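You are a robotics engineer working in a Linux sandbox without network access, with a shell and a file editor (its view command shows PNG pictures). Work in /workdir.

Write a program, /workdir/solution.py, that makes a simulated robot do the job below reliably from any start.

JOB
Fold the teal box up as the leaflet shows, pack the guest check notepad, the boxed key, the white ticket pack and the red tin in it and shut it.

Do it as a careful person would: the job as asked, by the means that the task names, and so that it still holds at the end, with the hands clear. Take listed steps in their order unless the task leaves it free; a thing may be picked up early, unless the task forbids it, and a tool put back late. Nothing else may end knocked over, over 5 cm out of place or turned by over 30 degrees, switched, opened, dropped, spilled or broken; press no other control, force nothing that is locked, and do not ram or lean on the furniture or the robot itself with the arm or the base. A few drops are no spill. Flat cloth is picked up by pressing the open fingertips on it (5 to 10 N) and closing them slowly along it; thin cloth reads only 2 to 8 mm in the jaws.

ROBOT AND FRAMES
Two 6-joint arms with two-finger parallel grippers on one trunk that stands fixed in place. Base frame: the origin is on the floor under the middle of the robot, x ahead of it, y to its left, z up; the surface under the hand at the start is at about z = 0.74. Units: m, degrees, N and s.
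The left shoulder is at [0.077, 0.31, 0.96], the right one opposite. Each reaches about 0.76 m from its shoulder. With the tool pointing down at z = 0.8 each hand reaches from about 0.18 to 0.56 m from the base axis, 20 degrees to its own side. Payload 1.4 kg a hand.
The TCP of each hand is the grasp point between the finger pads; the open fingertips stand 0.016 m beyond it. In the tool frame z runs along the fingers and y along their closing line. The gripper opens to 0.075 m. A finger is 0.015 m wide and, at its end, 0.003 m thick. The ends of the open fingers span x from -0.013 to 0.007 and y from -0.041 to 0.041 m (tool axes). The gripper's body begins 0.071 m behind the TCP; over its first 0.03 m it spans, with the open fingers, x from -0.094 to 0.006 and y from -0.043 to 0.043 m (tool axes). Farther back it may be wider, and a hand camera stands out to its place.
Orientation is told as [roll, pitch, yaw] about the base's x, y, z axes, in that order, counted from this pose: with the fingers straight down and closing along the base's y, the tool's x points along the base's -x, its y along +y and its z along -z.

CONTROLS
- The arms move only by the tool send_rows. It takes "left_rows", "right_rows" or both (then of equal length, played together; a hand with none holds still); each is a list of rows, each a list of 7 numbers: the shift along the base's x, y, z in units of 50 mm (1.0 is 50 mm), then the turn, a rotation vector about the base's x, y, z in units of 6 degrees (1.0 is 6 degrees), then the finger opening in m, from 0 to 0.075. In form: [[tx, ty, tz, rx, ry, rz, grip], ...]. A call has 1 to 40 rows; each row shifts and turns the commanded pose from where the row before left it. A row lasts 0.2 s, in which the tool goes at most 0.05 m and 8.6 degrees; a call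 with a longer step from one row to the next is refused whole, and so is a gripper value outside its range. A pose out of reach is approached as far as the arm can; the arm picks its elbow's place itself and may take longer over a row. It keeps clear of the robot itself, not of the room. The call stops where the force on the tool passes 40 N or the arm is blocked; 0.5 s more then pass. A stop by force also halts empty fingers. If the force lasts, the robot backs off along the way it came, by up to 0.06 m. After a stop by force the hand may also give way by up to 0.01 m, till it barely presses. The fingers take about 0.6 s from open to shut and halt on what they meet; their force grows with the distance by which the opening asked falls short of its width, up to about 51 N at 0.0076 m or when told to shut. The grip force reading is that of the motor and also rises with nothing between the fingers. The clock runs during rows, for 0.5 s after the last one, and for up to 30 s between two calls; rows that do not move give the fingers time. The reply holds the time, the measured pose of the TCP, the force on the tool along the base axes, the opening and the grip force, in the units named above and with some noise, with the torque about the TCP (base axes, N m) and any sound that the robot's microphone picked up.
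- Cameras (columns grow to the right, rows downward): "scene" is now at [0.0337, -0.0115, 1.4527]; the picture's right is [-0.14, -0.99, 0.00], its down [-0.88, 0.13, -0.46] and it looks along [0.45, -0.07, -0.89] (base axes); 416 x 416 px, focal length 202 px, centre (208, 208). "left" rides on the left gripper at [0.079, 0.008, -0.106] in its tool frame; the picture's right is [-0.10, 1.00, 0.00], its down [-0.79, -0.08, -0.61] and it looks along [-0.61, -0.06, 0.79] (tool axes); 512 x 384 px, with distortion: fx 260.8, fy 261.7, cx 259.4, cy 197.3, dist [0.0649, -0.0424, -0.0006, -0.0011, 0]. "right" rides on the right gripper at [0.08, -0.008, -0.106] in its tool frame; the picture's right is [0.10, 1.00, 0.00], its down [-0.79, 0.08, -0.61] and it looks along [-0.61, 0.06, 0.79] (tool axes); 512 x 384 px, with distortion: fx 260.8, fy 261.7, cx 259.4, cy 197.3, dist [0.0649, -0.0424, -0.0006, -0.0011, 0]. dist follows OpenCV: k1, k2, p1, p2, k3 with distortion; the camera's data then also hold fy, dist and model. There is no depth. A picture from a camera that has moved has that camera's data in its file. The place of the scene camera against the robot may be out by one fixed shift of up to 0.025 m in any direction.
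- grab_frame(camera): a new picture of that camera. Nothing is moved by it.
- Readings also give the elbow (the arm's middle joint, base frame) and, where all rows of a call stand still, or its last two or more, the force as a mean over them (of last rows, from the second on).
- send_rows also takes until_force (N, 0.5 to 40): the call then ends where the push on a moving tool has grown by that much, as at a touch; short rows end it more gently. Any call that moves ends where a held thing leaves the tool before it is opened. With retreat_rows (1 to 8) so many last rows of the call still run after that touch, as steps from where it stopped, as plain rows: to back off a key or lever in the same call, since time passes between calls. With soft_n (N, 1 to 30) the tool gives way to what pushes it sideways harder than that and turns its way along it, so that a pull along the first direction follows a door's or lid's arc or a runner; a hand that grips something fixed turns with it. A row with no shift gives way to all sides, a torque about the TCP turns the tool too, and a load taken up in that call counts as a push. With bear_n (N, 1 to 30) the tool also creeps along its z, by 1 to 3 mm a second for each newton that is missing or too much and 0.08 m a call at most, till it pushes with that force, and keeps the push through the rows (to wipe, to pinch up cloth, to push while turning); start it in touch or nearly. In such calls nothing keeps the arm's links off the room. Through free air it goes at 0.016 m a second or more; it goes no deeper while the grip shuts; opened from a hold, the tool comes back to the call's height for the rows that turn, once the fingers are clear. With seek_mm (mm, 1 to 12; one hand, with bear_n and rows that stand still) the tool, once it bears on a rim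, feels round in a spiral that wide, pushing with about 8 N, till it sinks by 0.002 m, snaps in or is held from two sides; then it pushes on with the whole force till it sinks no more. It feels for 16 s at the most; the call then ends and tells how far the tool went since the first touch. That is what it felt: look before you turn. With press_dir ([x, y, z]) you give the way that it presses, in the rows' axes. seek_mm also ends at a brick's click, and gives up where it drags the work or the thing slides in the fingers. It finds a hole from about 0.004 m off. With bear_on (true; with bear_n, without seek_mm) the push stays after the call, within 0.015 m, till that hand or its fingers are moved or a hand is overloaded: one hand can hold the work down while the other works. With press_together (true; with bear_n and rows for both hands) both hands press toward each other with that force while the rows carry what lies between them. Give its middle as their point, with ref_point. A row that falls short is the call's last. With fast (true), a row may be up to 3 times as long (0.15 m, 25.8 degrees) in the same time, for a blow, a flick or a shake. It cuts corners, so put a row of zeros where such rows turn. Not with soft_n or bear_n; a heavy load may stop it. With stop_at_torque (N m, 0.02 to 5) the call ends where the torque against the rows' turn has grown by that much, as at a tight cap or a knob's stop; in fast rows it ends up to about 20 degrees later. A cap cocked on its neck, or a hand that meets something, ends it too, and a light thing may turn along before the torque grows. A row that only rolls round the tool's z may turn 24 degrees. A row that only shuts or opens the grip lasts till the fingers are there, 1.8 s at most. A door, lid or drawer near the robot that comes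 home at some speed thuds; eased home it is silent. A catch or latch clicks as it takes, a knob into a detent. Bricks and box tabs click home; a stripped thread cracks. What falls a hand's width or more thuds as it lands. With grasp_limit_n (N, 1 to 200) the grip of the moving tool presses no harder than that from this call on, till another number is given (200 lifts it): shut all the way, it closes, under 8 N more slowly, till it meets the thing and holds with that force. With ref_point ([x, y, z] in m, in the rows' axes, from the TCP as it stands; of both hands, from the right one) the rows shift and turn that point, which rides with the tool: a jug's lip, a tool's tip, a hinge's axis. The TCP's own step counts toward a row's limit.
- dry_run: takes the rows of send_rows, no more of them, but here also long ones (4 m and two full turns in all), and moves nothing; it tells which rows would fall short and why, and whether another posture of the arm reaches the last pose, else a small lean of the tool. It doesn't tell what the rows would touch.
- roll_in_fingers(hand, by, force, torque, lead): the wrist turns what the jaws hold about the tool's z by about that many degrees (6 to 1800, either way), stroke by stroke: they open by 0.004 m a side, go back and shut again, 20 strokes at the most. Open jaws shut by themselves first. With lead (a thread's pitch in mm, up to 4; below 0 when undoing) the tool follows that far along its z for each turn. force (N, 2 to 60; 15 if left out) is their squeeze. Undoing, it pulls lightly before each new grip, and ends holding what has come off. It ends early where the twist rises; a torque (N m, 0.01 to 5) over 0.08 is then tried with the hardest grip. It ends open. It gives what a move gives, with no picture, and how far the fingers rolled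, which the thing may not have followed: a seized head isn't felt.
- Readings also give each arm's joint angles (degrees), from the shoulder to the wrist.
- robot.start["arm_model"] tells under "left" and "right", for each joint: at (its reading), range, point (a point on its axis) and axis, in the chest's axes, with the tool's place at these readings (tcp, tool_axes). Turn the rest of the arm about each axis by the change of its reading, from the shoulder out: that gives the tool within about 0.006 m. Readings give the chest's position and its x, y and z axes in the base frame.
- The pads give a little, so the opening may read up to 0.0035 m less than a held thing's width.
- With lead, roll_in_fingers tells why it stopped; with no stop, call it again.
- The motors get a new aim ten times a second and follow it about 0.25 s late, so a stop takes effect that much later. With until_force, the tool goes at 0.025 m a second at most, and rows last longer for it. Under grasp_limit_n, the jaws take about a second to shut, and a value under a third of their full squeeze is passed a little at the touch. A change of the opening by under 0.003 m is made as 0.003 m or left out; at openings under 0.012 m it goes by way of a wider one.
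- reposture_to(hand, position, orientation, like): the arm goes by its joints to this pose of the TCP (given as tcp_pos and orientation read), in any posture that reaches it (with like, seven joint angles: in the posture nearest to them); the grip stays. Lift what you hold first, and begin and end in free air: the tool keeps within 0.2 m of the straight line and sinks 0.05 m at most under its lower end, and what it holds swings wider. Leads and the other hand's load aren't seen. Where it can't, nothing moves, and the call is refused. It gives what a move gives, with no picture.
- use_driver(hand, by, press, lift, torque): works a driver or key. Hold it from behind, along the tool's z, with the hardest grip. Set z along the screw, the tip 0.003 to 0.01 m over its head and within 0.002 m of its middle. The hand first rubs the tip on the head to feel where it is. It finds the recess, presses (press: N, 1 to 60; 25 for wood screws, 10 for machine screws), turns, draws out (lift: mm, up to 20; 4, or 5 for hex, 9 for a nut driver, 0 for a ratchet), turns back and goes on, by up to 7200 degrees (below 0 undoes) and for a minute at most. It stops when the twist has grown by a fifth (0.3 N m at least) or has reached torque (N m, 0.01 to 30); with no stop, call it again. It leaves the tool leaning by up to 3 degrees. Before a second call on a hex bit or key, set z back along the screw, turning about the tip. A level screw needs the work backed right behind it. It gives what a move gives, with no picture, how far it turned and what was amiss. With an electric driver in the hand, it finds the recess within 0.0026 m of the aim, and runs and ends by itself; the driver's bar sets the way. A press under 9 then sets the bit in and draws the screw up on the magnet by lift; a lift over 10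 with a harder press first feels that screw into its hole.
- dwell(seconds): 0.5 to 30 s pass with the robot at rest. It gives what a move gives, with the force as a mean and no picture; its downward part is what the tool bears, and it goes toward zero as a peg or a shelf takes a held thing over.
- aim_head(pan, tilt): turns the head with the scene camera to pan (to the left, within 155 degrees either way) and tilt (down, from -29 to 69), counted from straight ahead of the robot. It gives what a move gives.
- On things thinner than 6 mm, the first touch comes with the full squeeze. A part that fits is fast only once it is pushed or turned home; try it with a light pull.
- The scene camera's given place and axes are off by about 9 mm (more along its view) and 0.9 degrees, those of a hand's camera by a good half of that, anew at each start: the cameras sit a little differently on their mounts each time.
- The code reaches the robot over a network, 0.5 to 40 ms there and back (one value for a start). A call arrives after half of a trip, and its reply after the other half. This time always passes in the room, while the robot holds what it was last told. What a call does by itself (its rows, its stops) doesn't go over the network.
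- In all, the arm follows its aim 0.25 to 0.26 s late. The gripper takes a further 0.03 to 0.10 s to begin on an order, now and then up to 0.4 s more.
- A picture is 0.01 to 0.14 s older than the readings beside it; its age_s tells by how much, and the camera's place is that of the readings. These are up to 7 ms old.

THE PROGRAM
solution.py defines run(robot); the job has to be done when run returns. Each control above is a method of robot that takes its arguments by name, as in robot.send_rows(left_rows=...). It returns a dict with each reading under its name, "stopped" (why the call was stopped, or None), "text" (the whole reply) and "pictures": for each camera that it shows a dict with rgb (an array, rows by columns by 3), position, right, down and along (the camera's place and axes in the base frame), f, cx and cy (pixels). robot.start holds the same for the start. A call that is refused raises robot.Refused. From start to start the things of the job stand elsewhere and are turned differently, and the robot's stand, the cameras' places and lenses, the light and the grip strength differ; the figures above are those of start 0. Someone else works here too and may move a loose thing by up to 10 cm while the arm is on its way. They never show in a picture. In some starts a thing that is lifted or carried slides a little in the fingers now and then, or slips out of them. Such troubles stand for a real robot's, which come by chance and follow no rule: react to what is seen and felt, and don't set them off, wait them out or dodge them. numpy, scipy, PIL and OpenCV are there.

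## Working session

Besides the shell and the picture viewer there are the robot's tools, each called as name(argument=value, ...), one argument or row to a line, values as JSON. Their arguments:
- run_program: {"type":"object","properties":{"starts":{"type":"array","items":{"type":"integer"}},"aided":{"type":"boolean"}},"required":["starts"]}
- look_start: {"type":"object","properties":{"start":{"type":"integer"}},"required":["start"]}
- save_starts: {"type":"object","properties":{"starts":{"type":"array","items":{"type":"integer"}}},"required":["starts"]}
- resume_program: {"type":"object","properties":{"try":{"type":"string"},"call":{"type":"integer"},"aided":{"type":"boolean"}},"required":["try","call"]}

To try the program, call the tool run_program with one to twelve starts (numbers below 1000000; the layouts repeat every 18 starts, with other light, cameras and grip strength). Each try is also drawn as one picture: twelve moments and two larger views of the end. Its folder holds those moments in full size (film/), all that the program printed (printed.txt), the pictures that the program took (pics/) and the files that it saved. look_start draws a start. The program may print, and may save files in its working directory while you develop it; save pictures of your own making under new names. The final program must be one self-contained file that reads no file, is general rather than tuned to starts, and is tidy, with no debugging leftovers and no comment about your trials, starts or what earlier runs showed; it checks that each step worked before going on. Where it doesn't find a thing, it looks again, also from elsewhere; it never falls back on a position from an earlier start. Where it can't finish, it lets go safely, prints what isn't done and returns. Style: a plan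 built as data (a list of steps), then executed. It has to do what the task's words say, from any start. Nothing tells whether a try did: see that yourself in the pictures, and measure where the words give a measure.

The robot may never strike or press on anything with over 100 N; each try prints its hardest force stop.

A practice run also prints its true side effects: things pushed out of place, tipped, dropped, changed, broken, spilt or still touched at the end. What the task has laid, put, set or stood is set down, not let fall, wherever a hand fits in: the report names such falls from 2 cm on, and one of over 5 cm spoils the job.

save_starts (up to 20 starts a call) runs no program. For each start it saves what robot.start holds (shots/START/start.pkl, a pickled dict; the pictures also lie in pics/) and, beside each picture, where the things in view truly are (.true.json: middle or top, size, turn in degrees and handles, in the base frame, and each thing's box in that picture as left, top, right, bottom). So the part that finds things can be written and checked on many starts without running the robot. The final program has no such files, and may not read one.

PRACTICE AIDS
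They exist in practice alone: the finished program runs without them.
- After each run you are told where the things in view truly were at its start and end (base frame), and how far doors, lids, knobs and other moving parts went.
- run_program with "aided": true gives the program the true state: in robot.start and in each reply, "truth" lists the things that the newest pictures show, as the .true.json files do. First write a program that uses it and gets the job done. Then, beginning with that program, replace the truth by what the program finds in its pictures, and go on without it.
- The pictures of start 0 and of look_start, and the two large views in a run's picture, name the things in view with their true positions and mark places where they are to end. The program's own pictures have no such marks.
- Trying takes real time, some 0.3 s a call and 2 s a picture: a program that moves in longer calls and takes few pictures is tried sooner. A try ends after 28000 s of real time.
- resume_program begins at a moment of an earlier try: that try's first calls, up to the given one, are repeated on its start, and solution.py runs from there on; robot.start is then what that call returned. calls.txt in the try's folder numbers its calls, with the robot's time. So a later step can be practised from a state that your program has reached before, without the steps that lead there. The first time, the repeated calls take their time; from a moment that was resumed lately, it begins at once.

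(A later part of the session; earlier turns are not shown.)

```bash
cd /workdir && cat src/pack.py
```

```text
# Where the things go: two on the floor of the box, the small ones on top of them.
SLOTS = {NOTEPAD: (0, .033, CARD), KEY: (0, -.025, CARD), TICKETS: (0, -.025, CARD + THICK), TIN: (0, .033, CARD + THICK)}


def top_points(name):
    length, width = SIZES[name]
    return block(np.linspace(-.5, .5, int(length / .01) + 2) * length, np.linspace(-.5, .5, 4) * width, (THICK,))


def inside(box, T):
    x, y, _ = apply(inv(box.T), T[:3, 3])
    return box.angles['front'] > 80 and abs(x) < HX and abs(y) < HY


def stowed(box, name, T):
    """Whether a thing lies in the tray and leaves room for the wings and the flap."""
    x, y, _ = apply(inv(box.T) @ T, top_points(name)).T
    return inside(box, T) and abs(x).max() < .092 and -.061 < y.min() and y.max() < HY + .004


def search(job, name, view, middle, span):
    """The best match for a thing near a point, on the table and in the tray, and its score."""
    table, mat, box = job.rig.table, job.mats[view.camera], job.box

    def in_tray(points):
        return (abs(apply(inv(box.T), points)[..., :2]) < (HX - .012, HY - .012)).all(-1) & (box.angles['front'] > 80)

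    def off_table(points):
        return 9 * ((table.inset(points) < -.005) | (points[..., 0] > .78) | in_tray(points)) + .4 * table.read(table.clutter, points)

    finds = [find_thing(view, mat, box, name, np.array([*middle[:2], TABLE]), span, off_table)]
    if box.angles['front'] > 80:
        finds.append(find_thing(view, mat, box, name, box.T[:3, 3] + SLOTS[name][2] * EZ, HX, lambda points: 9 * ~in_tray(points) - .25))
    note('spot', job, name, view, finds)
    return max(finds, key=lambda find: find[1])


def spot(job, name, hand):
    """Looks for a thing from the hand over it. Notes where it is, and tells whether it was seen."""
    T, score = search(job, name, job.rig.look(hand), job.things[name][:3, 3], .12)
    if score > .7:
        job.things[name] = T
    return score > .7


def overviews(rig):
    """Pictures of the whole table: from the head, then from the hands."""
    for pan, tilt in HEAD_POSES:
        rig.aim_head(pan, tilt)
        yield rig.look('scene')
    for hand, y in (('left', .15), ('right', -.2)):
        for x, lean in ((.36, 0), (.46, 25)):
            rig.travel({hand: frame(leaning(hand, (x, y), lean, 0, 0), (x, y, 1.0))}, grip={hand: OPEN}, rest=2)
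            yield rig.look(hand)
        rig.park(hand)


def locate(job, name):
    """Finds a thing anywhere on the table, looking from one place after the other till it is sure."""
    job.rig.park(*HANDS)
    finds = []
    for view in overviews(job.rig):
        finds.append(search(job, name, view, (.48, -.08), .42))
        if finds[-1][1] > 1.05:
            break
    job.rig.park(*HANDS)
    job.rig.aim_head(*HEAD_POSES[0])
    T, score = max(finds, key=lambda find: find[1])
    if score < .8:
        raise Failed(f'the {name} was not found')
    job.things[name] = T


def grip_ways(name, hand):
    """The ways to take a thing across its width, in its own frame."""
    spare = max(SIZES[name][0] / 2 - .022, 0)
    for slant, along, spin in itertools.product(range(-30, 31, 10), {0, -spare / 2, spare / 2}, range(0, 360, 30 if name == TIN else 180)):
        G = tip_pose(rot(EZ, spin) @ rot(EY, -slant) @ DOWN, [along, 0, .002 + .007 * np.sin(np.radians(abs(slant)))])
        yield Way(slant, hand, [G, shifted(G, .06 * EZ)], abs(slant) / 5 + 200 * abs(along))


def drag_ways(job, name, shift):
    """The ways to hook the shut fingers over a thing's far edge and draw it along."""
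    start, points = job.things[name], around(job, name)
    half = SIZES[name][0] / 2 if name == TIN else np.min(np.array(SIZES[name]) / 2 / (abs(unit(shift) @ start[:3, :2]) + 1e-6))
    for hand, beyond, lean, spin in itertools.product(HANDS, (.014, .007, .002), (10, 30, 42, 49, 55), (90, -90, 0)):
        point = start[:3, 3] - unit(shift) * (half + beyond) + (THICK - .6 * beyond) * EZ
        T = tip_pose(leaning(hand, point, lean, 0, spin), point)
        poses = [T, shifted(T, .04 * EZ), shifted(T, shift + beyond * unit(shift))]
        if job.rig.room(hand, np.array(poses)).min() > 0 and job.rig.table.inset(point) > .01:
            yield Way(shift, hand, poses, lean / 15 - 600 * beyond, clear_of(points, [*poses, shifted(T, shift / 2)], 0))


def around(job, name):
    """Points of the box and of the other things."""
    return np.vstack([rim_points(job.box, above=.008)] + [apply(T, top_points(n)) for n, T in job.things.items() if n != name])


def open_spots(job, name, box_places, margin):
    """Places on the table for a thing that keep off the other things and off the box at all these places."""
    table = job.rig.table
    spots = np.array([level(x, y, yaw) for x in np.arange(table.front + .04, .62, .025)
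                      for y in np.arange(-.16, table.left - .03, .025) for yaw in range(0, 360, 30)])
    points = apply_all(spots, top_points(name))
    taken = table.distance([job.box.at(T).corners(n) for T in box_places for n in NAMES] + [footprint(n, T) for n, T in job.things.items() if n != name])
    return spots[(table.read(taken, points).min(1) > margin) & (table.inset(points).min(1) > .015) & (table.clearance(points).min(1) > .02)]


@functools.lru_cache(1)
def raised_lid(box):
    return rim_points(box, ('lid', 'flap', 'wing-', 'wing+'), .06)


def off_lid(job, place, way):
    """By how many millimetres more than it must the hand keeps off the raised lid on its way down to a thing."""
    return clear_of(raised_lid(job.box), [shifted(place @ way.poses[0], z * EZ) for z in (0, .03, .06)], OPEN) - 10


def holds(job, name):
    """The ways to take a thing where it lies, each with its merit."""
    start, points = job.things[name], around(job, name)
    for way in (way for hand in HANDS for way in grip_ways(name, hand)):
        merit = job.merit(way, start[None])[0]
        room = min(clear_of(points, start @ way.poses, opening(name)), off_lid(job, start, way)) if merit > -50 else -1
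        if room > 0:
            yield way, min(merit, room + 5)


def plan_carry(job, name, goals, worths):
    """The best way to carry a thing to one of the goals, and that goal; or None."""
    points, width, options = around(job, name), SIZES[name][1], []
    for way, first in holds(job, name) if len(goals) else ():
        merits = np.minimum(job.merit(way, goals), first) + worths
        options += [(merits[k], way, goals[k]) for k in np.argsort(-merits)[:6] if merits[k] > -50]
    for merit, way, goal in sorted(options, key=lambda option: -option[0]):
        if clear_of(points, [shifted(goal @ way.poses[0], z * EZ) for z in (0, .03, .06)], width + .006) > -4 and off_lid(job, goal, way) > 0:
            note('carry', job, name, merit, way, goal)
            return way, goal


def opening(name):
    return min(SIZES[name][1] + .024, OPEN)


def fly(job, hand, T, **options):
    """Takes a hand to a pose, as low as the box lets it."""
    rims = rim_points(job.box)
    track = np.array(job.rig.route(hand, T, TABLE + .07))[:, :2, 3]
    near = np.linalg.norm(rims[:, None, :2] - track, axis=2).min(1) < .13
    job.rig.travel({hand: T}, height=rims[near, 2].max(initial=TABLE + .025) + .05, rest=2, **options)


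def approach(job, name, hand, T, gap):
    """Brings the hand over a thing and looks again. Gives how the thing lies against where it was thought to lie, or None
    if it has gone. Where the head has twice seen it and the hand twice has not, the head is believed."""
    rig, before = job.rig, job.things[name]
    rig.park(*(other for other in HANDS if other != hand))
    fly(job, hand, T, grip={hand: gap})
    if not spot(job, name, hand):
        again = np.linalg.norm(job.missed.get(name, np.inf) - before[:3, 3]) < .015
        job.missed[name] = before[:3, 3]
        return (np.zeros(3), 0) if again else None
    change, job.things[name] = inv(before) @ job.things[name], before
    turn = 0 if name == TIN else (yaw_of(change) + 90) % 180 - 90
    if np.linalg.norm(change[:2, 3]) < .04 and abs(turn) < 15:
        return change[:3, 3], turn


def lower(job, hand, T, beyond):
    job.rig.move({hand: [shifted(T, .015 * EZ)]}, step=.025)
    job.rig.move({hand: [shifted(T, -beyond * EZ)]}, step=.006, rest=2)


def set_down(job, name, way, goal):
    rig, hand = job.rig, way.hand
    fly(job, hand, goal @ way.poses[1])
    if inside(job.box, goal):
        slot = inv(job.box.T) @ goal
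        job.observe(hand)
        goal = job.box.T @ slot
        if rig.room(hand, goal @ way.poses).min() < 0:
            raise Failed('the box is no longer within reach')
        fly(job, hand, goal @ way.poses[1])
    if rig.gap(hand) < SIZES[name][1] - .006:
        return False
    T = goal @ way.poses[0]
    lower(job, hand, T, .006)
    rig.move({}, grip={hand: min(rig.gap(hand) + .009, OPEN)}, rest=1)
    job.things[name] = goal
    rig.move({hand: [shifted(T, z * EZ) for z in (.02, .09)]}, step=.03, rest=2)
    return spot(job, name, hand)


def carry(job, name, way, goal):
    """Picks a thing up and sets it down at the goal. Tells whether it is known where the thing lies afterwards."""
    rig, hand, width = job.rig, way.hand, SIZES[name][1]
    seen = approach(job, name, hand, job.things[name] @ way.poses[1], opening(name))
    if seen is None:
        return False
    (shift, turn), ahead = seen, unit(way.poses[0][:3, 0] * (1, 1, 0))
    doubtful = np.clip(np.dot(shift, ahead), *np.array([-.001, .001]) * abs(way.how))
    start = job.things[name] = job.things[name] @ frame(rot(EZ, turn), shift - doubtful * ahead)
    T = start @ way.poses[0]
    rig.move({hand: [shifted(T, .05 * EZ)]})
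    lower(job, hand, T, .002)
    rig.move({}, grip={hand: 0}, grasp_limit_n=25, rest=2)
    if abs(rig.gap(hand) - width + .001) > .005:
        rig.move({}, grip={hand: opening(name)}, rest=1)
        return False
    try:
        return set_down(job, name, way, goal)
    except Failed:
        if abs(rig.gap(hand) - width + .001) < .005:
            set_down(job, name, way, start)
        raise


def plan_drag(job, name):
    """The way to draw a thing to where it is best gripped."""
    table, start = job.rig.table, job.things[name]
    box = table.distance([job.box.corners(n) for n in NAMES])
    taken = np.minimum(box, table.distance([footprint(n, T) for n, T in job.things.items() if n != name]))
    goals = np.array([shifted(start, [*polar(far, bearing), 0]) for far in (.04, .07, .11, .15) for bearing in range(0, 360, 15)])
    swept = np.array([apply_all(start + share * (goals - start), top_points(name)) for share in np.linspace(0, 1, 6)])
    room = np.min([table.read(taken, swept), table.clearance(swept), table.inset(swept) - .01], 0).min(2)
    worths = np.max([job.merit(way, goals) for hand in HANDS for way in grip_ways(name, hand)], 0) + 300 * np.minimum(room[-1], .025)
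    worths += 100 * np.minimum(table.read(box, swept[-1]).min(1), .06) - 20 * np.linalg.norm((goals - start)[:, :2, 3], axis=1)
    free = np.flatnonzero((room.min(0) >= np.minimum(room[0], .012)) & (room[-1] > .012))
    ways = []
    for k in free[np.argsort(-worths[free])[:20]]:
        for way in drag_ways(job, name, (goals[k] - start)[:3, 3]):
            way.cost += worths[free].max() - worths[k]
            ways.append(way)
    return job.best(ways, f'the {name}')


def drag(job, name):
    """Draws a thing that no hand can grip to where one can. Each time that it stays behind, the fingers reach farther over it."""
    rig, start, way = job.rig, job.things[name], plan_drag(job, name)
    hand, ahead = way.hand, unit(way.how)
    seen = approach(job, name, hand, way.poses[1], .03)
    if seen is not None:
        in_vain = sum(np.linalg.norm((before - start)[:3, 3]) < .015 for before in job.dragged)
        job.dragged.append(start)
        T = shifted(way.poses[0], start[:3, :3] @ seen[0] / 2 - min(.005 * in_vain, .02) * ahead)
        rig.move({hand: [shifted(T, .02 * EZ)]}, grip={hand: 0}, grasp_limit_n=25, rest=1)
        rig.make_up(hand, shifted(T, .02 * EZ))
        rig.move({hand: [shifted(rig.target(hand), -.024 * EZ)]}, step=.006, rest=2)
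        path = np.linspace(T, shifted(way.poses[2], .01 * ahead), 6)
        rig.move({hand: [loaded(hand, P, 2 * ahead - 5 * EZ) for P in path]}, step=.012, rest=2)
        rig.move({hand: [shifted(rig.pose(hand), z * EZ - .004 * ahead) for z in (.005, .07)]})
    return False


def shift_thing(job, name, plan):
    """Carries a thing as planned, or with no plan draws it nearer; then makes sure where it is."""
    if not (carry(job, name, *plan) if plan else drag(job, name)):
        locate(job, name)
        job.observe()


def clear_away(job, box_places):
    """Sets aside the things that lie on the box or too near it at any of these places."""
    table = job.rig.table
    swept = table.distance([job.box.at(T).corners(n) for T in box_places for n in NAMES])

    def in_the_way(name):
        return name in job.loose_things() and table.read(swept, apply(job.things[name], top_points(name))).min() < .004

    def aside(name):
        spots = open_spots(job, name, [job.box.T, *box_places], .018)
        effort = 10 * np.linalg.norm((spots - job.things[name])[:, :2, 3], axis=1) + 50 * np.maximum(spots[:, 0, 3] - .46, 0)
        return spots, 60 * np.minimum(table.read(swept, spots[:, :3, 3]), .12) - effort

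    for name in filter(in_the_way, SLOTS):
        locate(job, name)
        for _ in range(4):
            if in_the_way(name):
                shift_thing(job, name, plan_carry(job, name, *aside(name)))
        job.rig.park(*HANDS)
        job.observe()


def slots(box, name):
    return np.array([box.T @ frame(rot(EZ, turn), SLOTS[name]) for turn in range(0, 360, 30 if name == TIN else 180)])


def pack_ways(box, name):
    return [Way(way, 'right', slot @ way.poses, way.cost) for slot in slots(box, name) for way in grip_ways(name, 'right')]


def easy_ways(box):
    return [way for way in pack_ways(box, KEY) if way.cost < 3]


def lay_ready(job):
    """Lays the box where it can be both packed and shut."""
    arrange(job, easy_ways(job.box), shut_ways(job.box), brace_ways(job.box), aside=40)


def relay_spots(job, name):
    """Places between the arms, and how well the right hand gets a thing from each of them into the box."""
    spots = open_spots(job, name, [job.box.T], .035)
    spots = spots[spots[:, 1, 3] < .13]
    tall = rim_points(job.box, above=.03)
    apart = np.linalg.norm(spots[:, None, :2, 3] - tall[:, :2], axis=2).min(1)
    onward = np.full(len(spots), -199.0)
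    for way in sorted({way.how for way in pack_ways(job.box, name) if job.merit(way)[0] > -5}, key=lambda way: way.cost):
        merits = job.merit(way, spots)
        for k in np.flatnonzero((merits > np.maximum(onward + 2, -50)) & (apart < .14)):
            merits[k] -= 100 * (off_lid(job, spots[k], way) < 8)
        onward = np.where(merits > onward + 2, merits, onward)
    return spots, onward + 100 * np.minimum(apart, .15)


def plan_packing(job, name):
    return plan_carry(job, name, slots(job.box, name), 0) or plan_carry(job, name, *relay_spots(job, name))


def pack(job, name):
    """Puts a thing in the box, by way of a place between the arms if the hand that reaches it does not reach the box.
    If the box leaves no such place, it is slid aside."""
    job.rig.park(*HANDS)
    job.observe()
    arrange(job, easy_ways(job.box))
    locate(job, name)
    for _ in range(8):
        if stowed(job.box, name, job.things[name]):
            return
        plan = plan_packing(job, name)
        if plan is None and any(holds(job, name)):
            arrange(job, easy_ways(job.box), aside=200)
            plan = plan_packing(job, name)
        shift_thing(job, name, plan)
    raise Failed(f'the {name} did not get into the box')
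```

run_program(
  starts=[45,63,27,48,62,43],
  aided=true,
)

```text
start 45: the program ran to its end; ended at 1455 s after 857 calls; force stops 0; side effects: none; picture: runs/079_start45/film.png
truly, at the start (base frame, m): teal box middle [0.486, -0.332, 0.741], turned 38.0 degrees; guest check notepad middle [0.552, 0.13, 0.748], turned -171.0 degrees; teal box inside top [0.485, -0.331, 0.742], turned 38.0 degrees; boxed key middle [0.4, 0.094, 0.748], turned 91.0 degrees; white ticket pack middle [0.681, 0.037, 0.748], turned -118.0 degrees; red tin middle [0.519, 0.012, 0.748], turned -148.0 degrees; teal box left lid wing middle [0.267, -0.244, 0.741], turned to 0.0 degrees (shut 90.0, open 0.0); teal box lid middle [0.363, -0.174, 0.741], turned to 0.0 degrees (shut 90.0, open 0.0); teal box left back ear middle [0.322, -0.331, 0.741], turned to 0.0 degrees (shut 90.0, open 0.0); teal box back wall middle [0.423, -0.252, 0.741], turned to -0.0 degrees (shut 90.0, open 0.0); teal box lid flap middle [0.305, -0.099, 0.741], turned to 0.0 degrees (shut 90.0, open 0.0); teal box right lid wing middle [0.454, -0.098, 0.741], turned to 0.0 degrees (shut 90.0, open 0.0); teal box left side middle [0.384, -0.411, 0.741], turned to 0.0 degrees (shut 90.0, open 0.0); teal box right back ear middle [0.525, -0.173, 0.741], turned to 0.0 degrees (shut 90.0, open 0.0); teal box right side middle [0.587, -0.253, 0.741], turned to -0.0 degrees (shut 90.0, open 0.0); teal box left front ear middle [0.447, -0.491, 0.741], turned to -0.0 degrees (shut 90.0, open 0.0)
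truly, at the end (base frame, m): white ticket pack middle [0.479, -0.366, 0.766], turned -75.0 degrees; red tin middle [0.465, -0.31, 0.766], turned -117.0 degrees; teal box left lid wing middle [0.379, -0.366, 0.775], turned to 91.7 degrees (shut 90.0, open 0.0); teal box left side middle [0.375, -0.369, 0.769], turned to 89.3 degrees (shut 90.0, open 0.0); teal box wall top middle [0.491, -0.414, 0.796], turned to 87.2 degrees (shut 90.0, open 0.0); teal box lid middle [0.472, -0.338, 0.796], turned to 91.9 degrees (shut 90.0, open 0.0); teal box lid flap middle [0.49, -0.408, 0.773], turned to 87.9 degrees (shut 90.0, open 0.0); teal box front wall middle [0.492, -0.416, 0.769], turned to 89.5 degrees (shut 90.0, open 0.0); teal box back wall middle [0.455, -0.271, 0.769], turned to 87.8 degrees (shut 90.0, open 0.0); short divider middle [0.416, -0.675, 0.755], turned -90.0 degrees; short divider middle [0.45, -0.675, 0.755], turned -90.0 degrees; divider rest middle [0.45, -0.675, 0.746], turned -90.0 degrees; long divider middle [0.484, -0.675, 0.755], turned -90.0 degrees; teal box right lid wing middle [0.568, -0.318, 0.775], turned to 89.2 degrees (shut 90.0, open 0.0); teal box right side middle [0.572, -0.319, 0.769], turned to 89.3 degrees (shut 90.0, open 0.0)
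truly, parts that move: teal box left lid wing turns from 90 (shut) to 0 (open) degrees: 0 at the start, 0 to 154.8 on the way, 91.7 at the end; teal box lid turns from 90 (shut) to 0 (open) degrees: 0 at the start, -2.2 to 91.9 on the way, 91.9 at the end; teal box left back ear turns from 90 (shut) to 0 (open) degrees: 0 at the start, -14.5 to 153 on the way, 90 at the end; teal box back wall turns from 90 (shut) to 0 (open) degrees: -0 at the start, -0.8 to 90.4 on the way, 87.8 at the end; teal box lid flap turns from 90 (shut) to 0 (open) degrees: 0 at the start, 0 to 104.7 on the way, 87.9 at the end; teal box right lid wing turns from 90 (shut) to 0 (open) degrees: 0 at the start, 0 to 151.7 on the way, 89.2 at the end; teal box left side turns from 90 (shut) to 0 (open) degrees: 0 at the start, 0 to 145 on the way, 89.3 at the end; teal box right back ear turns from 90 (shut) to 0 (open) degrees: 0 at the start, -11.9 to 147.2 on the way, 86 at the end
done 857

start 63: the program ran to its end; ended at 1354 s after 824 calls; force stops 0; side effects: none; picture: runs/079_start63/film.png
truly, at the start (base frame, m): teal box middle [0.486, -0.332, 0.741], turned 38.0 degrees; guest check notepad middle [0.552, 0.13, 0.748], turned -171.0 degrees; teal box inside top [0.485, -0.331, 0.742], turned 38.0 degrees; boxed key middle [0.4, 0.094, 0.748], turned 91.0 degrees; white ticket pack middle [0.681, 0.037, 0.748], turned -118.0 degrees; red tin middle [0.519, 0.012, 0.748], turned -148.0 degrees; teal box lid middle [0.363, -0.174, 0.741], turned to 0.0 degrees (shut 90.0, open 0.0); teal box back wall middle [0.423, -0.252, 0.741], turned to -0.0 degrees (shut 90.0, open 0.0); teal box left lid wing middle [0.267, -0.244, 0.741], turned to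 0.0 degrees (shut 90.0, open 0.0); teal box left back ear middle [0.322, -0.331, 0.741], turned to 0.0 degrees (shut 90.0, open 0.0); teal box lid flap middle [0.305, -0.099, 0.741], turned to 0.0 degrees (shut 90.0, open 0.0); teal box right lid wing middle [0.454, -0.098, 0.741], turned to 0.0 degrees (shut 90.0, open 0.0); teal box right back ear middle [0.525, -0.173, 0.741], turned to 0.0 degrees (shut 90.0, open 0.0); teal box left side middle [0.384, -0.411, 0.741], turned to 0.0 degrees (shut 90.0, open 0.0); teal box right side middle [0.587, -0.253, 0.741], turned to -0.0 degrees (shut 90.0, open 0.0); teal box front wall middle [0.549, -0.413, 0.741], turned to -0.0 degrees (shut 90.0, open 0.0)
truly, at the end (base frame, m): white ticket pack middle [0.479, -0.351, 0.766], turned -75.0 degrees; red tin middle [0.468, -0.295, 0.766], turned -125.0 degrees; teal box left lid wing middle [0.377, -0.353, 0.775], turned to 91.6 degrees (shut 90.0, open 0.0); teal box left side middle [0.373, -0.356, 0.769], turned to 89.3 degrees (shut 90.0, open 0.0); teal box wall top middle [0.49, -0.399, 0.796], turned to 88.0 degrees (shut 90.0, open 0.0); teal box lid middle [0.47, -0.324, 0.796], turned to 92.2 degrees (shut 90.0, open 0.0); teal box lid flap middle [0.489, -0.393, 0.772], turned to 87.7 degrees (shut 90.0, open 0.0); teal box inner wall middle [0.489, -0.397, 0.769], turned to 91.3 degrees (shut 90.0, open 0.0); teal box front wall middle [0.491, -0.402, 0.769], turned to 89.5 degrees (shut 90.0, open 0.0); teal box back wall middle [0.451, -0.256, 0.769], turned to 87.8 degrees (shut 90.0, open 0.0); short divider middle [0.416, -0.675, 0.755], turned -90.0 degrees; short divider middle [0.45, -0.675, 0.755], turned -90.0 degrees; divider rest middle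 [0.45, -0.675, 0.746], turned -90.0 degrees; long divider middle [0.484, -0.675, 0.755], turned -90.0 degrees; teal box right lid wing middle [0.565, -0.302, 0.775], turned to 90.4 degrees (shut 90.0, open 0.0); teal box right side middle [0.569, -0.303, 0.769], turned to 89.3 degrees (shut 90.0, open 0.0)
truly, parts that move: teal box lid turns from 90 (shut) to 0 (open) degrees: 0 at the start, -1.8 to 92.2 on the way, 92.2 at the end; teal box back wall turns from 90 (shut) to 0 (open) degrees: -0 at the start, -0.6 to 90.4 on the way, 87.8 at the end; teal box left lid wing turns from 90 (shut) to 0 (open) degrees: 0 at the start, 0 to 157.1 on the way, 91.6 at the end; teal box left back ear turns from 90 (shut) to 0 (open) degrees: 0 at the start, -11.9 to 152.4 on the way, 90 at the end; teal box lid flap turns from 90 (shut) to 0 (open) degrees: 0 at the start, 0 to 104.9 on the way, 87.7 at the end; teal box right lid wing turns from 90 (shut) to 0 (open) degrees: 0 at the start, 0 to 154.6 on the way, 90.4 at the end; teal box right back ear turns from 90 (shut) to 0 (open) degrees: 0 at the start, -4.9 to 152.4 on the way, 88.5 at the end; teal box left side turns from 90 (shut) to 0 (open) degrees: 0 at the start, 0 to 143.7 on the way, 89.3 at the end
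done 824

start 27: the program ran to its end; ended at 663 s after 419 calls; force stops 0; side effects: none; picture: runs/079_start27/film.png
truly, at the start (base frame, m): teal box middle [0.486, -0.332, 0.741], turned 38.0 degrees; guest check notepad middle [0.552, 0.13, 0.748], turned -171.0 degrees; teal box inside top [0.485, -0.331, 0.742], turned 38.0 degrees; boxed key middle [0.4, 0.094, 0.748], turned 91.0 degrees; white ticket pack middle [0.681, 0.037, 0.748], turned -118.0 degrees; red tin middle [0.519, 0.012, 0.748], turned -148.0 degrees; teal box left lid wing middle [0.267, -0.244, 0.741], turned to 0.0 degrees (shut 90.0, open 0.0); teal box left back ear middle [0.322, -0.331, 0.741], turned to 0.0 degrees (shut 90.0, open 0.0); teal box lid flap middle [0.305, -0.099, 0.741], turned to 0.0 degrees (shut 90.0, open 0.0); teal box lid middle [0.363, -0.174, 0.741], turned to 0.0 degrees (shut 90.0, open 0.0); teal box back wall middle [0.423, -0.252, 0.741], turned to -0.0 degrees (shut 90.0, open 0.0); teal box right lid wing middle [0.454, -0.098, 0.741], turned to 0.0 degrees (shut 90.0, open 0.0); teal box left side middle [0.384, -0.411, 0.741], turned to 0.0 degrees (shut 90.0, open 0.0); teal box right back ear middle [0.525, -0.173, 0.741], turned to 0.0 degrees (shut 90.0, open 0.0); teal box left front ear middle [0.447, -0.491, 0.741], turned to -0.0 degrees (shut 90.0, open 0.0); teal box right side middle [0.587, -0.253, 0.741], turned to -0.0 degrees (shut 90.0, open 0.0)
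truly, at the end (base frame, m): teal box middle [0.42, -0.347, 0.741], turned -32.0 degrees; guest check notepad middle [0.552, 0.13, 0.748], turned -171.0 degrees; teal box inside top [0.421, -0.346, 0.742], turned -32.0 degrees; boxed key middle [0.4, 0.095, 0.748], turned 91.0 degrees; white ticket pack middle [0.681, 0.037, 0.748], turned -118.0 degrees; red tin middle [0.519, 0.012, 0.748], turned -148.0 degrees; teal box inner wall middle [0.376, -0.418, 0.798], turned to 73.7 degrees (shut 90.0, open 0.0); teal box wall top middle [0.362, -0.439, 0.787], turned to 34.7 degrees (shut 90.0, open 0.0); teal box left front ear middle [0.32, -0.37, 0.769], turned to 89.4 degrees (shut 90.0, open 0.0); teal box front wall middle [0.371, -0.425, 0.763], turned to 51.7 degrees (shut 90.0, open 0.0); teal box left side middle [0.334, -0.293, 0.769], turned to 88.1 degrees (shut 90.0, open 0.0); teal box right front ear middle [0.446, -0.45, 0.772], turned to 87.6 degrees (shut 90.0, open 0.0); teal box left back ear middle [0.397, -0.247, 0.769], turned to 90.2 degrees (shut 90.0, open 0.0); teal box right side middle [0.509, -0.403, 0.768], turned to 81.7 degrees (shut 90.0, open 0.0); short divider middle [0.416, -0.675, 0.755], turned -90.0 degrees; teal box right back ear middle [0.523, -0.326, 0.772], turned to 89.2 degrees (shut 90.0, open 0.0)
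truly, parts that move: teal box left lid wing turns from 90 (shut) to 0 (open) degrees: 0 at the start, 0 to 0.1 on the way, 0.1 at the end; teal box left back ear turns from 90 (shut) to 0 (open) degrees: 0 at the start, -20.8 to 152.6 on the way, 90.2 at the end; teal box lid flap turns from 90 (shut) to 0 (open) degrees: 0 at the start, -0.1 to 0.4 on the way, -0.1 at the end; teal box lid turns from 90 (shut) to 0 (open) degrees: 0 at the start, -0.3 to 1.7 on the way, 0 at the end; teal box back wall turns from 90 (shut) to 0 (open) degrees: -0 at the start, -0.8 to 0.7 on the way, -0 at the end; teal box right lid wing turns from 90 (shut) to 0 (open) degrees: 0 at the start, 0 to 0.2 on the way, 0.2 at the end; teal box left side turns from 90 (shut) to 0 (open) degrees: 0 at the start, 0 to 146.6 on the way, 88.1 at the end; teal box right back ear turns from 90 (shut) to 0 (open) degrees: 0 at the start, -2.5 to 151.1 on the way, 89.2 at the end
failed 412 the inner wall did not click home
Traceback (most recent call last):
  File "solution.py", line 2419, in steps
    carry_out(job, step, arguments)
    ~~~~~~~~~^^^^^^^^^^^^^^^^^^^^^^
  File "solution.py", line 2257, in carry_out
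    return step(job, *arguments)
  File "solution.py", line 1664, in fold_front
    arrange(job, hold_ways(job.box), roll_ways(job.box), *[raise_ways(job.box)] * flat)
                                                          ~~~~~~~~~~~~~~~~~~~~~~^~~~~~
TypeError: can't multiply sequence by non-int of type 'numpy.bool'

start 48: the program ran to its end; ended at 1204 s after 733 calls; force stops 0; side effects: none; picture: runs/079_start48/film.png
truly, at the start (base frame, m): teal box middle [0.342, -0.277, 0.741], turned -9.0 degrees; guest check notepad middle [0.563, 0.017, 0.748], turned -119.0 degrees; teal box inside top [0.342, -0.276, 0.742], turned -9.0 degrees; boxed key middle [0.247, 0.076, 0.748], turned -99.0 degrees; white ticket pack middle [0.398, 0.131, 0.748], turned 80.0 degrees; red tin middle [0.239, -0.055, 0.75], turned -145.0 degrees; teal box back wall middle [0.359, -0.177, 0.741], turned to -0.0 degrees (shut 90.0, open 0.0); teal box left back ear middle [0.232, -0.156, 0.741], turned to 0.0 degrees (shut 90.0, open 0.0); teal box left side middle [0.215, -0.256, 0.741], turned to 0.0 degrees (shut 90.0, open 0.0); teal box left lid wing middle [0.259, -0.056, 0.741], turned to -0.0 degrees (shut 90.0, open 0.0); teal box lid middle [0.375, -0.079, 0.741], turned to 0.0 degrees (shut 90.0, open 0.0); teal box right back ear middle [0.485, -0.198, 0.741], turned to 0.0 degrees (shut 90.0, open 0.0); teal box right side middle [0.469, -0.299, 0.741], turned to -0.0 degrees (shut 90.0, open 0.0); teal box front wall middle [0.325, -0.378, 0.741], turned to -0.0 degrees (shut 90.0, open 0.0); teal box lid flap middle [0.391, 0.014, 0.741], turned to 0.0 degrees (shut 90.0, open 0.0); teal box wall top middle [0.32, -0.408, 0.741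], turned to -0.0 degrees (shut 90.0, open 0.0)
truly, at the end (base frame, m): guest check notepad middle [0.384, -0.324, 0.75], turned 109.0 degrees; boxed key middle [0.408, -0.378, 0.75], turned 20.0 degrees; white ticket pack middle [0.407, -0.378, 0.766], turned -70.0 degrees; red tin middle [0.388, -0.327, 0.766], turned -134.0 degrees; teal box left lid wing middle [0.305, -0.386, 0.773], turned to 88.9 degrees (shut 90.0, open 0.0); teal box left side middle [0.302, -0.39, 0.769], turned to 89.5 degrees (shut 90.0, open 0.0); teal box wall top middle [0.422, -0.424, 0.796], turned to 88.5 degrees (shut 90.0, open 0.0); teal box lid middle [0.396, -0.35, 0.794], turned to 93.5 degrees (shut 90.0, open 0.0); teal box lid flap middle [0.42, -0.418, 0.769], turned to 86.4 degrees (shut 90.0, open 0.0); teal box inner wall middle [0.421, -0.421, 0.769], turned to 90.7 degrees (shut 90.0, open 0.0); teal box front wall middle [0.423, -0.426, 0.769], turned to 89.5 degrees (shut 90.0, open 0.0); teal box back wall middle [0.373, -0.284, 0.769], turned to 87.9 degrees (shut 90.0, open 0.0); short divider middle [0.266, -0.725, 0.755], turned -90.0 degrees; teal box right side middle [0.493, -0.322, 0.769], turned to 89.5 degrees (shut 90.0, open 0.0); short divider middle [0.3, -0.725, 0.755], turned -90.0 degrees; long divider middle [0.334, -0.725, 0.755], turned -90.0 degrees
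truly, parts that move: teal box back wall turns from 90 (shut) to 0 (open) degrees: -0 at the start, -1.3 to 90.4 on the way, 87.9 at the end; teal box left back ear turns from 90 (shut) to 0 (open) degrees: 0 at the start, -14.7 to 152.5 on the way, 90 at the end; teal box left side turns from 90 (shut) to 0 (open) degrees: 0 at the start, 0 to 145 on the way, 89.5 at the end; teal box left lid wing turns from 90 (shut) to 0 (open) degrees: -0 at the start, -0 to 150.2 on the way, 88.9 at the end; teal box lid turns from 90 (shut) to 0 (open) degrees: 0 at the start, -1.5 to 93.5 on the way, 93.5 at the end; teal box right back ear turns from 90 (shut) to 0 (open) degrees: 0 at the start, -23.1 to 144.5 on the way, 84.6 at the end; teal box right side turns from 90 (shut) to 0 (open) degrees: -0 at the start, -0 to 147.4 on the way, 89.5 at the end; teal box front wall turns from 90 (shut) to 0 (open) degrees: -0 at the start, -0.2 to 90.5 on the way, 89.5 at the end
done 733

start 62: the program ran to its end; ended at 1341 s after 827 calls; force stops 0; side effects: none; picture: runs/079_start62/film.png
truly, at the start (base frame, m): teal box middle [0.376, -0.389, 0.741], turned 2.0 degrees; guest check notepad middle [0.379, 0.043, 0.748], turned 139.0 degrees; teal box inside top [0.376, -0.388, 0.742], turned 2.0 degrees; boxed key middle [0.616, 0.057, 0.748], turned 48.0 degrees; white ticket pack middle [0.5, 0.131, 0.748], turned -98.0 degrees; red tin middle [0.517, -0.064, 0.748], turned 4.0 degrees; teal box back wall middle [0.373, -0.287, 0.741], turned to -0.0 degrees (shut 90.0, open 0.0); teal box left side middle [0.248, -0.394, 0.741], turned to 0.0 degrees (shut 90.0, open 0.0); teal box front wall middle [0.38, -0.492, 0.741], turned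 to -0.0 degrees (shut 90.0, open 0.0); teal box right side middle [0.505, -0.385, 0.741], turned to 0.0 degrees (shut 90.0, open 0.0); teal box left back ear middle [0.245, -0.292, 0.741], turned to 0.0 degrees (shut 90.0, open 0.0); teal box wall top middle [0.381, -0.521, 0.741], turned to -0.0 degrees (shut 90.0, open 0.0); teal box right back ear middle [0.501, -0.284, 0.741], turned to 0.0 degrees (shut 90.0, open 0.0); teal box left front ear middle [0.252, -0.495, 0.741], turned to -0.0 degrees (shut 90.0, open 0.0); teal box inner wall middle [0.382, -0.551, 0.741], turned to -0.0 degrees (shut 90.0, open 0.0); teal box lid middle [0.37, -0.189, 0.741], turned to 0.0 degrees (shut 90.0, open 0.0)
truly, at the end (base frame, m): white ticket pack middle [0.374, -0.4, 0.766], turned 99.0 degrees; teal box left lid wing middle [0.274, -0.39, 0.773], turned to 90.6 degrees (shut 90.0, open 0.0); teal box left side middle [0.271, -0.393, 0.769], turned to 89.6 degrees (shut 90.0, open 0.0); teal box wall top middle [0.383, -0.448, 0.796], turned to 88.2 degrees (shut 90.0, open 0.0); teal box lid middle [0.37, -0.37, 0.794], turned to 93.3 degrees (shut 90.0, open 0.0); teal box lid flap middle [0.382, -0.441, 0.769], turned to 86.6 degrees (shut 90.0, open 0.0); teal box inner wall middle [0.382, -0.445, 0.769], turned to 91.1 degrees (shut 90.0, open 0.0); teal box front wall middle [0.383, -0.45, 0.769], turned to 89.5 degrees (shut 90.0, open 0.0); teal box back wall middle [0.358, -0.301, 0.769], turned to 87.9 degrees (shut 90.0, open 0.0); teal box right side middle [0.47, -0.359, 0.769], turned to 90.1 degrees (shut 90.0, open 0.0); short divider middle [0.316, -0.725, 0.755], turned -90.0 degrees; short divider middle [0.35, -0.725, 0.755], turned -90.0 degrees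; divider rest middle [0.35, -0.725, 0.746], turned -90.0 degrees; long divider middle [0.384, -0.725, 0.755], turned -90.0 degrees
truly, parts that move: teal box back wall turns from 90 (shut) to 0 (open) degrees: -0 at the start, -0.8 to 90.4 on the way, 87.9 at the end; teal box left side turns from 90 (shut) to 0 (open) degrees: 0 at the start, 0 to 141.4 on the way, 89.6 at the end; teal box front wall turns from 90 (shut) to 0 (open) degrees: -0 at the start, -0.3 to 101.1 on the way, 89.5 at the end; teal box right side turns from 90 (shut) to 0 (open) degrees: 0 at the start, 0 to 140.2 on the way, 90.1 at the end; teal box left back ear turns from 90 (shut) to 0 (open) degrees: 0 at the start, -7.1 to 152.6 on the way, 90 at the end; teal box wall top turns from 90 (shut) to 0 (open) degrees: -0 at the start, -0.5 to 89.6 on the way, 88.2 at the end; teal box right back ear turns from 90 (shut) to 0 (open) degrees: 0 at the start, -4.9 to 151.7 on the way, 88.5 at the end; teal box left front ear turns from 90 (shut) to 0 (open) degrees: -0 at the start, -7.1 to 151.8 on the way, 89.6 at the end
failed 372 the inner wall did not roll over the ears
failed 408 the inner wall did not roll over the ears
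done 827

start 43: the program ran to its end; ended at 1551 s after 937 calls; force stops 0; side effects: none; picture: runs/079_start43/film.png
truly, at the start (base frame, m): teal box middle [0.447, -0.277, 0.741], turned -9.0 degrees; guest check notepad middle [0.469, 0.109, 0.748], turned 116.0 degrees; teal box inside top [0.448, -0.275, 0.742], turned -9.0 degrees; boxed key middle [0.339, 0.009, 0.75], turned 90.0 degrees; white ticket pack middle [0.712, 0.138, 0.748], turned 96.0 degrees; red tin middle [0.598, 0.155, 0.748], turned -18.0 degrees; teal box left side middle [0.32, -0.256, 0.741], turned to -0.0 degrees (shut 90.0, open 0.0); teal box left back ear middle [0.337, -0.156, 0.741], turned to 0.0 degrees (shut 90.0, open 0.0); teal box left front ear middle [0.305, -0.357, 0.741], turned to 0.0 degrees (shut 90.0, open 0.0); teal box back wall middle [0.463, -0.176, 0.741], turned to 0.0 degrees (shut 90.0, open 0.0); teal box left lid wing middle [0.362, -0.056, 0.741], turned to -0.0 degrees (shut 90.0, open 0.0); teal box front wall middle [0.431, -0.378, 0.741], turned to -0.0 degrees (shut 90.0, open 0.0); teal box wall top middle [0.427, -0.407, 0.741], turned to 0.0 degrees (shut 90.0, open 0.0); teal box lid middle [0.479, -0.078, 0.741], turned to -0.0 degrees (shut 90.0, open 0.0); teal box inner wall middle [0.422, -0.436, 0.741], turned to 0.0 degrees (shut 90.0, open 0.0); teal box right side middle [0.574, -0.297, 0.741], turned to -0.0 degrees (shut 90.0, open 0.0)
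truly, at the end (base frame, m): red tin middle [0.412, -0.339, 0.766], turned 84.0 degrees; teal box left lid wing middle [0.338, -0.403, 0.774], turned to 91.9 degrees (shut 90.0, open 0.0); teal box left side middle [0.335, -0.407, 0.769], turned to 89.4 degrees (shut 90.0, open 0.0); teal box lid middle [0.423, -0.356, 0.795], turned to 92.9 degrees (shut 90.0, open 0.0); teal box wall top middle [0.458, -0.426, 0.796], turned to 87.9 degrees (shut 90.0, open 0.0); teal box lid flap middle [0.455, -0.42, 0.771], turned to 87.0 degrees (shut 90.0, open 0.0); teal box inner wall middle [0.457, -0.424, 0.769], turned to 91.3 degrees (shut 90.0, open 0.0); teal box front wall middle [0.459, -0.428, 0.769], turned to 89.5 degrees (shut 90.0, open 0.0); teal box back wall middle [0.392, -0.294, 0.769], turned to 87.9 degrees (shut 90.0, open 0.0); teal box right lid wing middle [0.511, -0.316, 0.774], turned to 92.8 degrees (shut 90.0, open 0.0); teal box right side middle [0.516, -0.316, 0.769], turned to 89.4 degrees (shut 90.0, open 0.0); short divider middle [0.366, -0.725, 0.755], turned -90.0 degrees; short divider middle [0.4, -0.725, 0.755], turned -90.0 degrees; divider rest middle [0.4, -0.725, 0.746], turned -90.0 degrees; long divider middle [0.434, -0.725, 0.755], turned -90.0 degrees
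truly, parts that move: teal box left side turns from 90 (shut) to 0 (open) degrees: -0 at the start, -0 to 141.9 on the way, 89.4 at the end; teal box left back ear turns from 90 (shut) to 0 (open) degrees: 0 at the start, -6.9 to 152.5 on the way, 88.7 at the end; teal box left front ear turns from 90 (shut) to 0 (open) degrees: 0 at the start, -6.9 to 153 on the way, 89.6 at the end; teal box back wall turns from 90 (shut) to 0 (open) degrees: 0 at the start, -1.9 to 90.4 on the way, 87.9 at the end; teal box left lid wing turns from 90 (shut) to 0 (open) degrees: -0 at the start, -0 to 155.1 on the way, 91.9 at the end; teal box front wall turns from 90 (shut) to 0 (open) degrees: -0 at the start, -0.2 to 91.3 on the way, 89.5 at the end; teal box wall top turns from 90 (shut) to 0 (open) degrees: 0 at the start, -1 to 89.7 on the way, 87.9 at the end; teal box lid turns from 90 (shut) to 0 (open) degrees: -0 at the start, -1.6 to 92.9 on the way, 92.9 at the end
done 937
```

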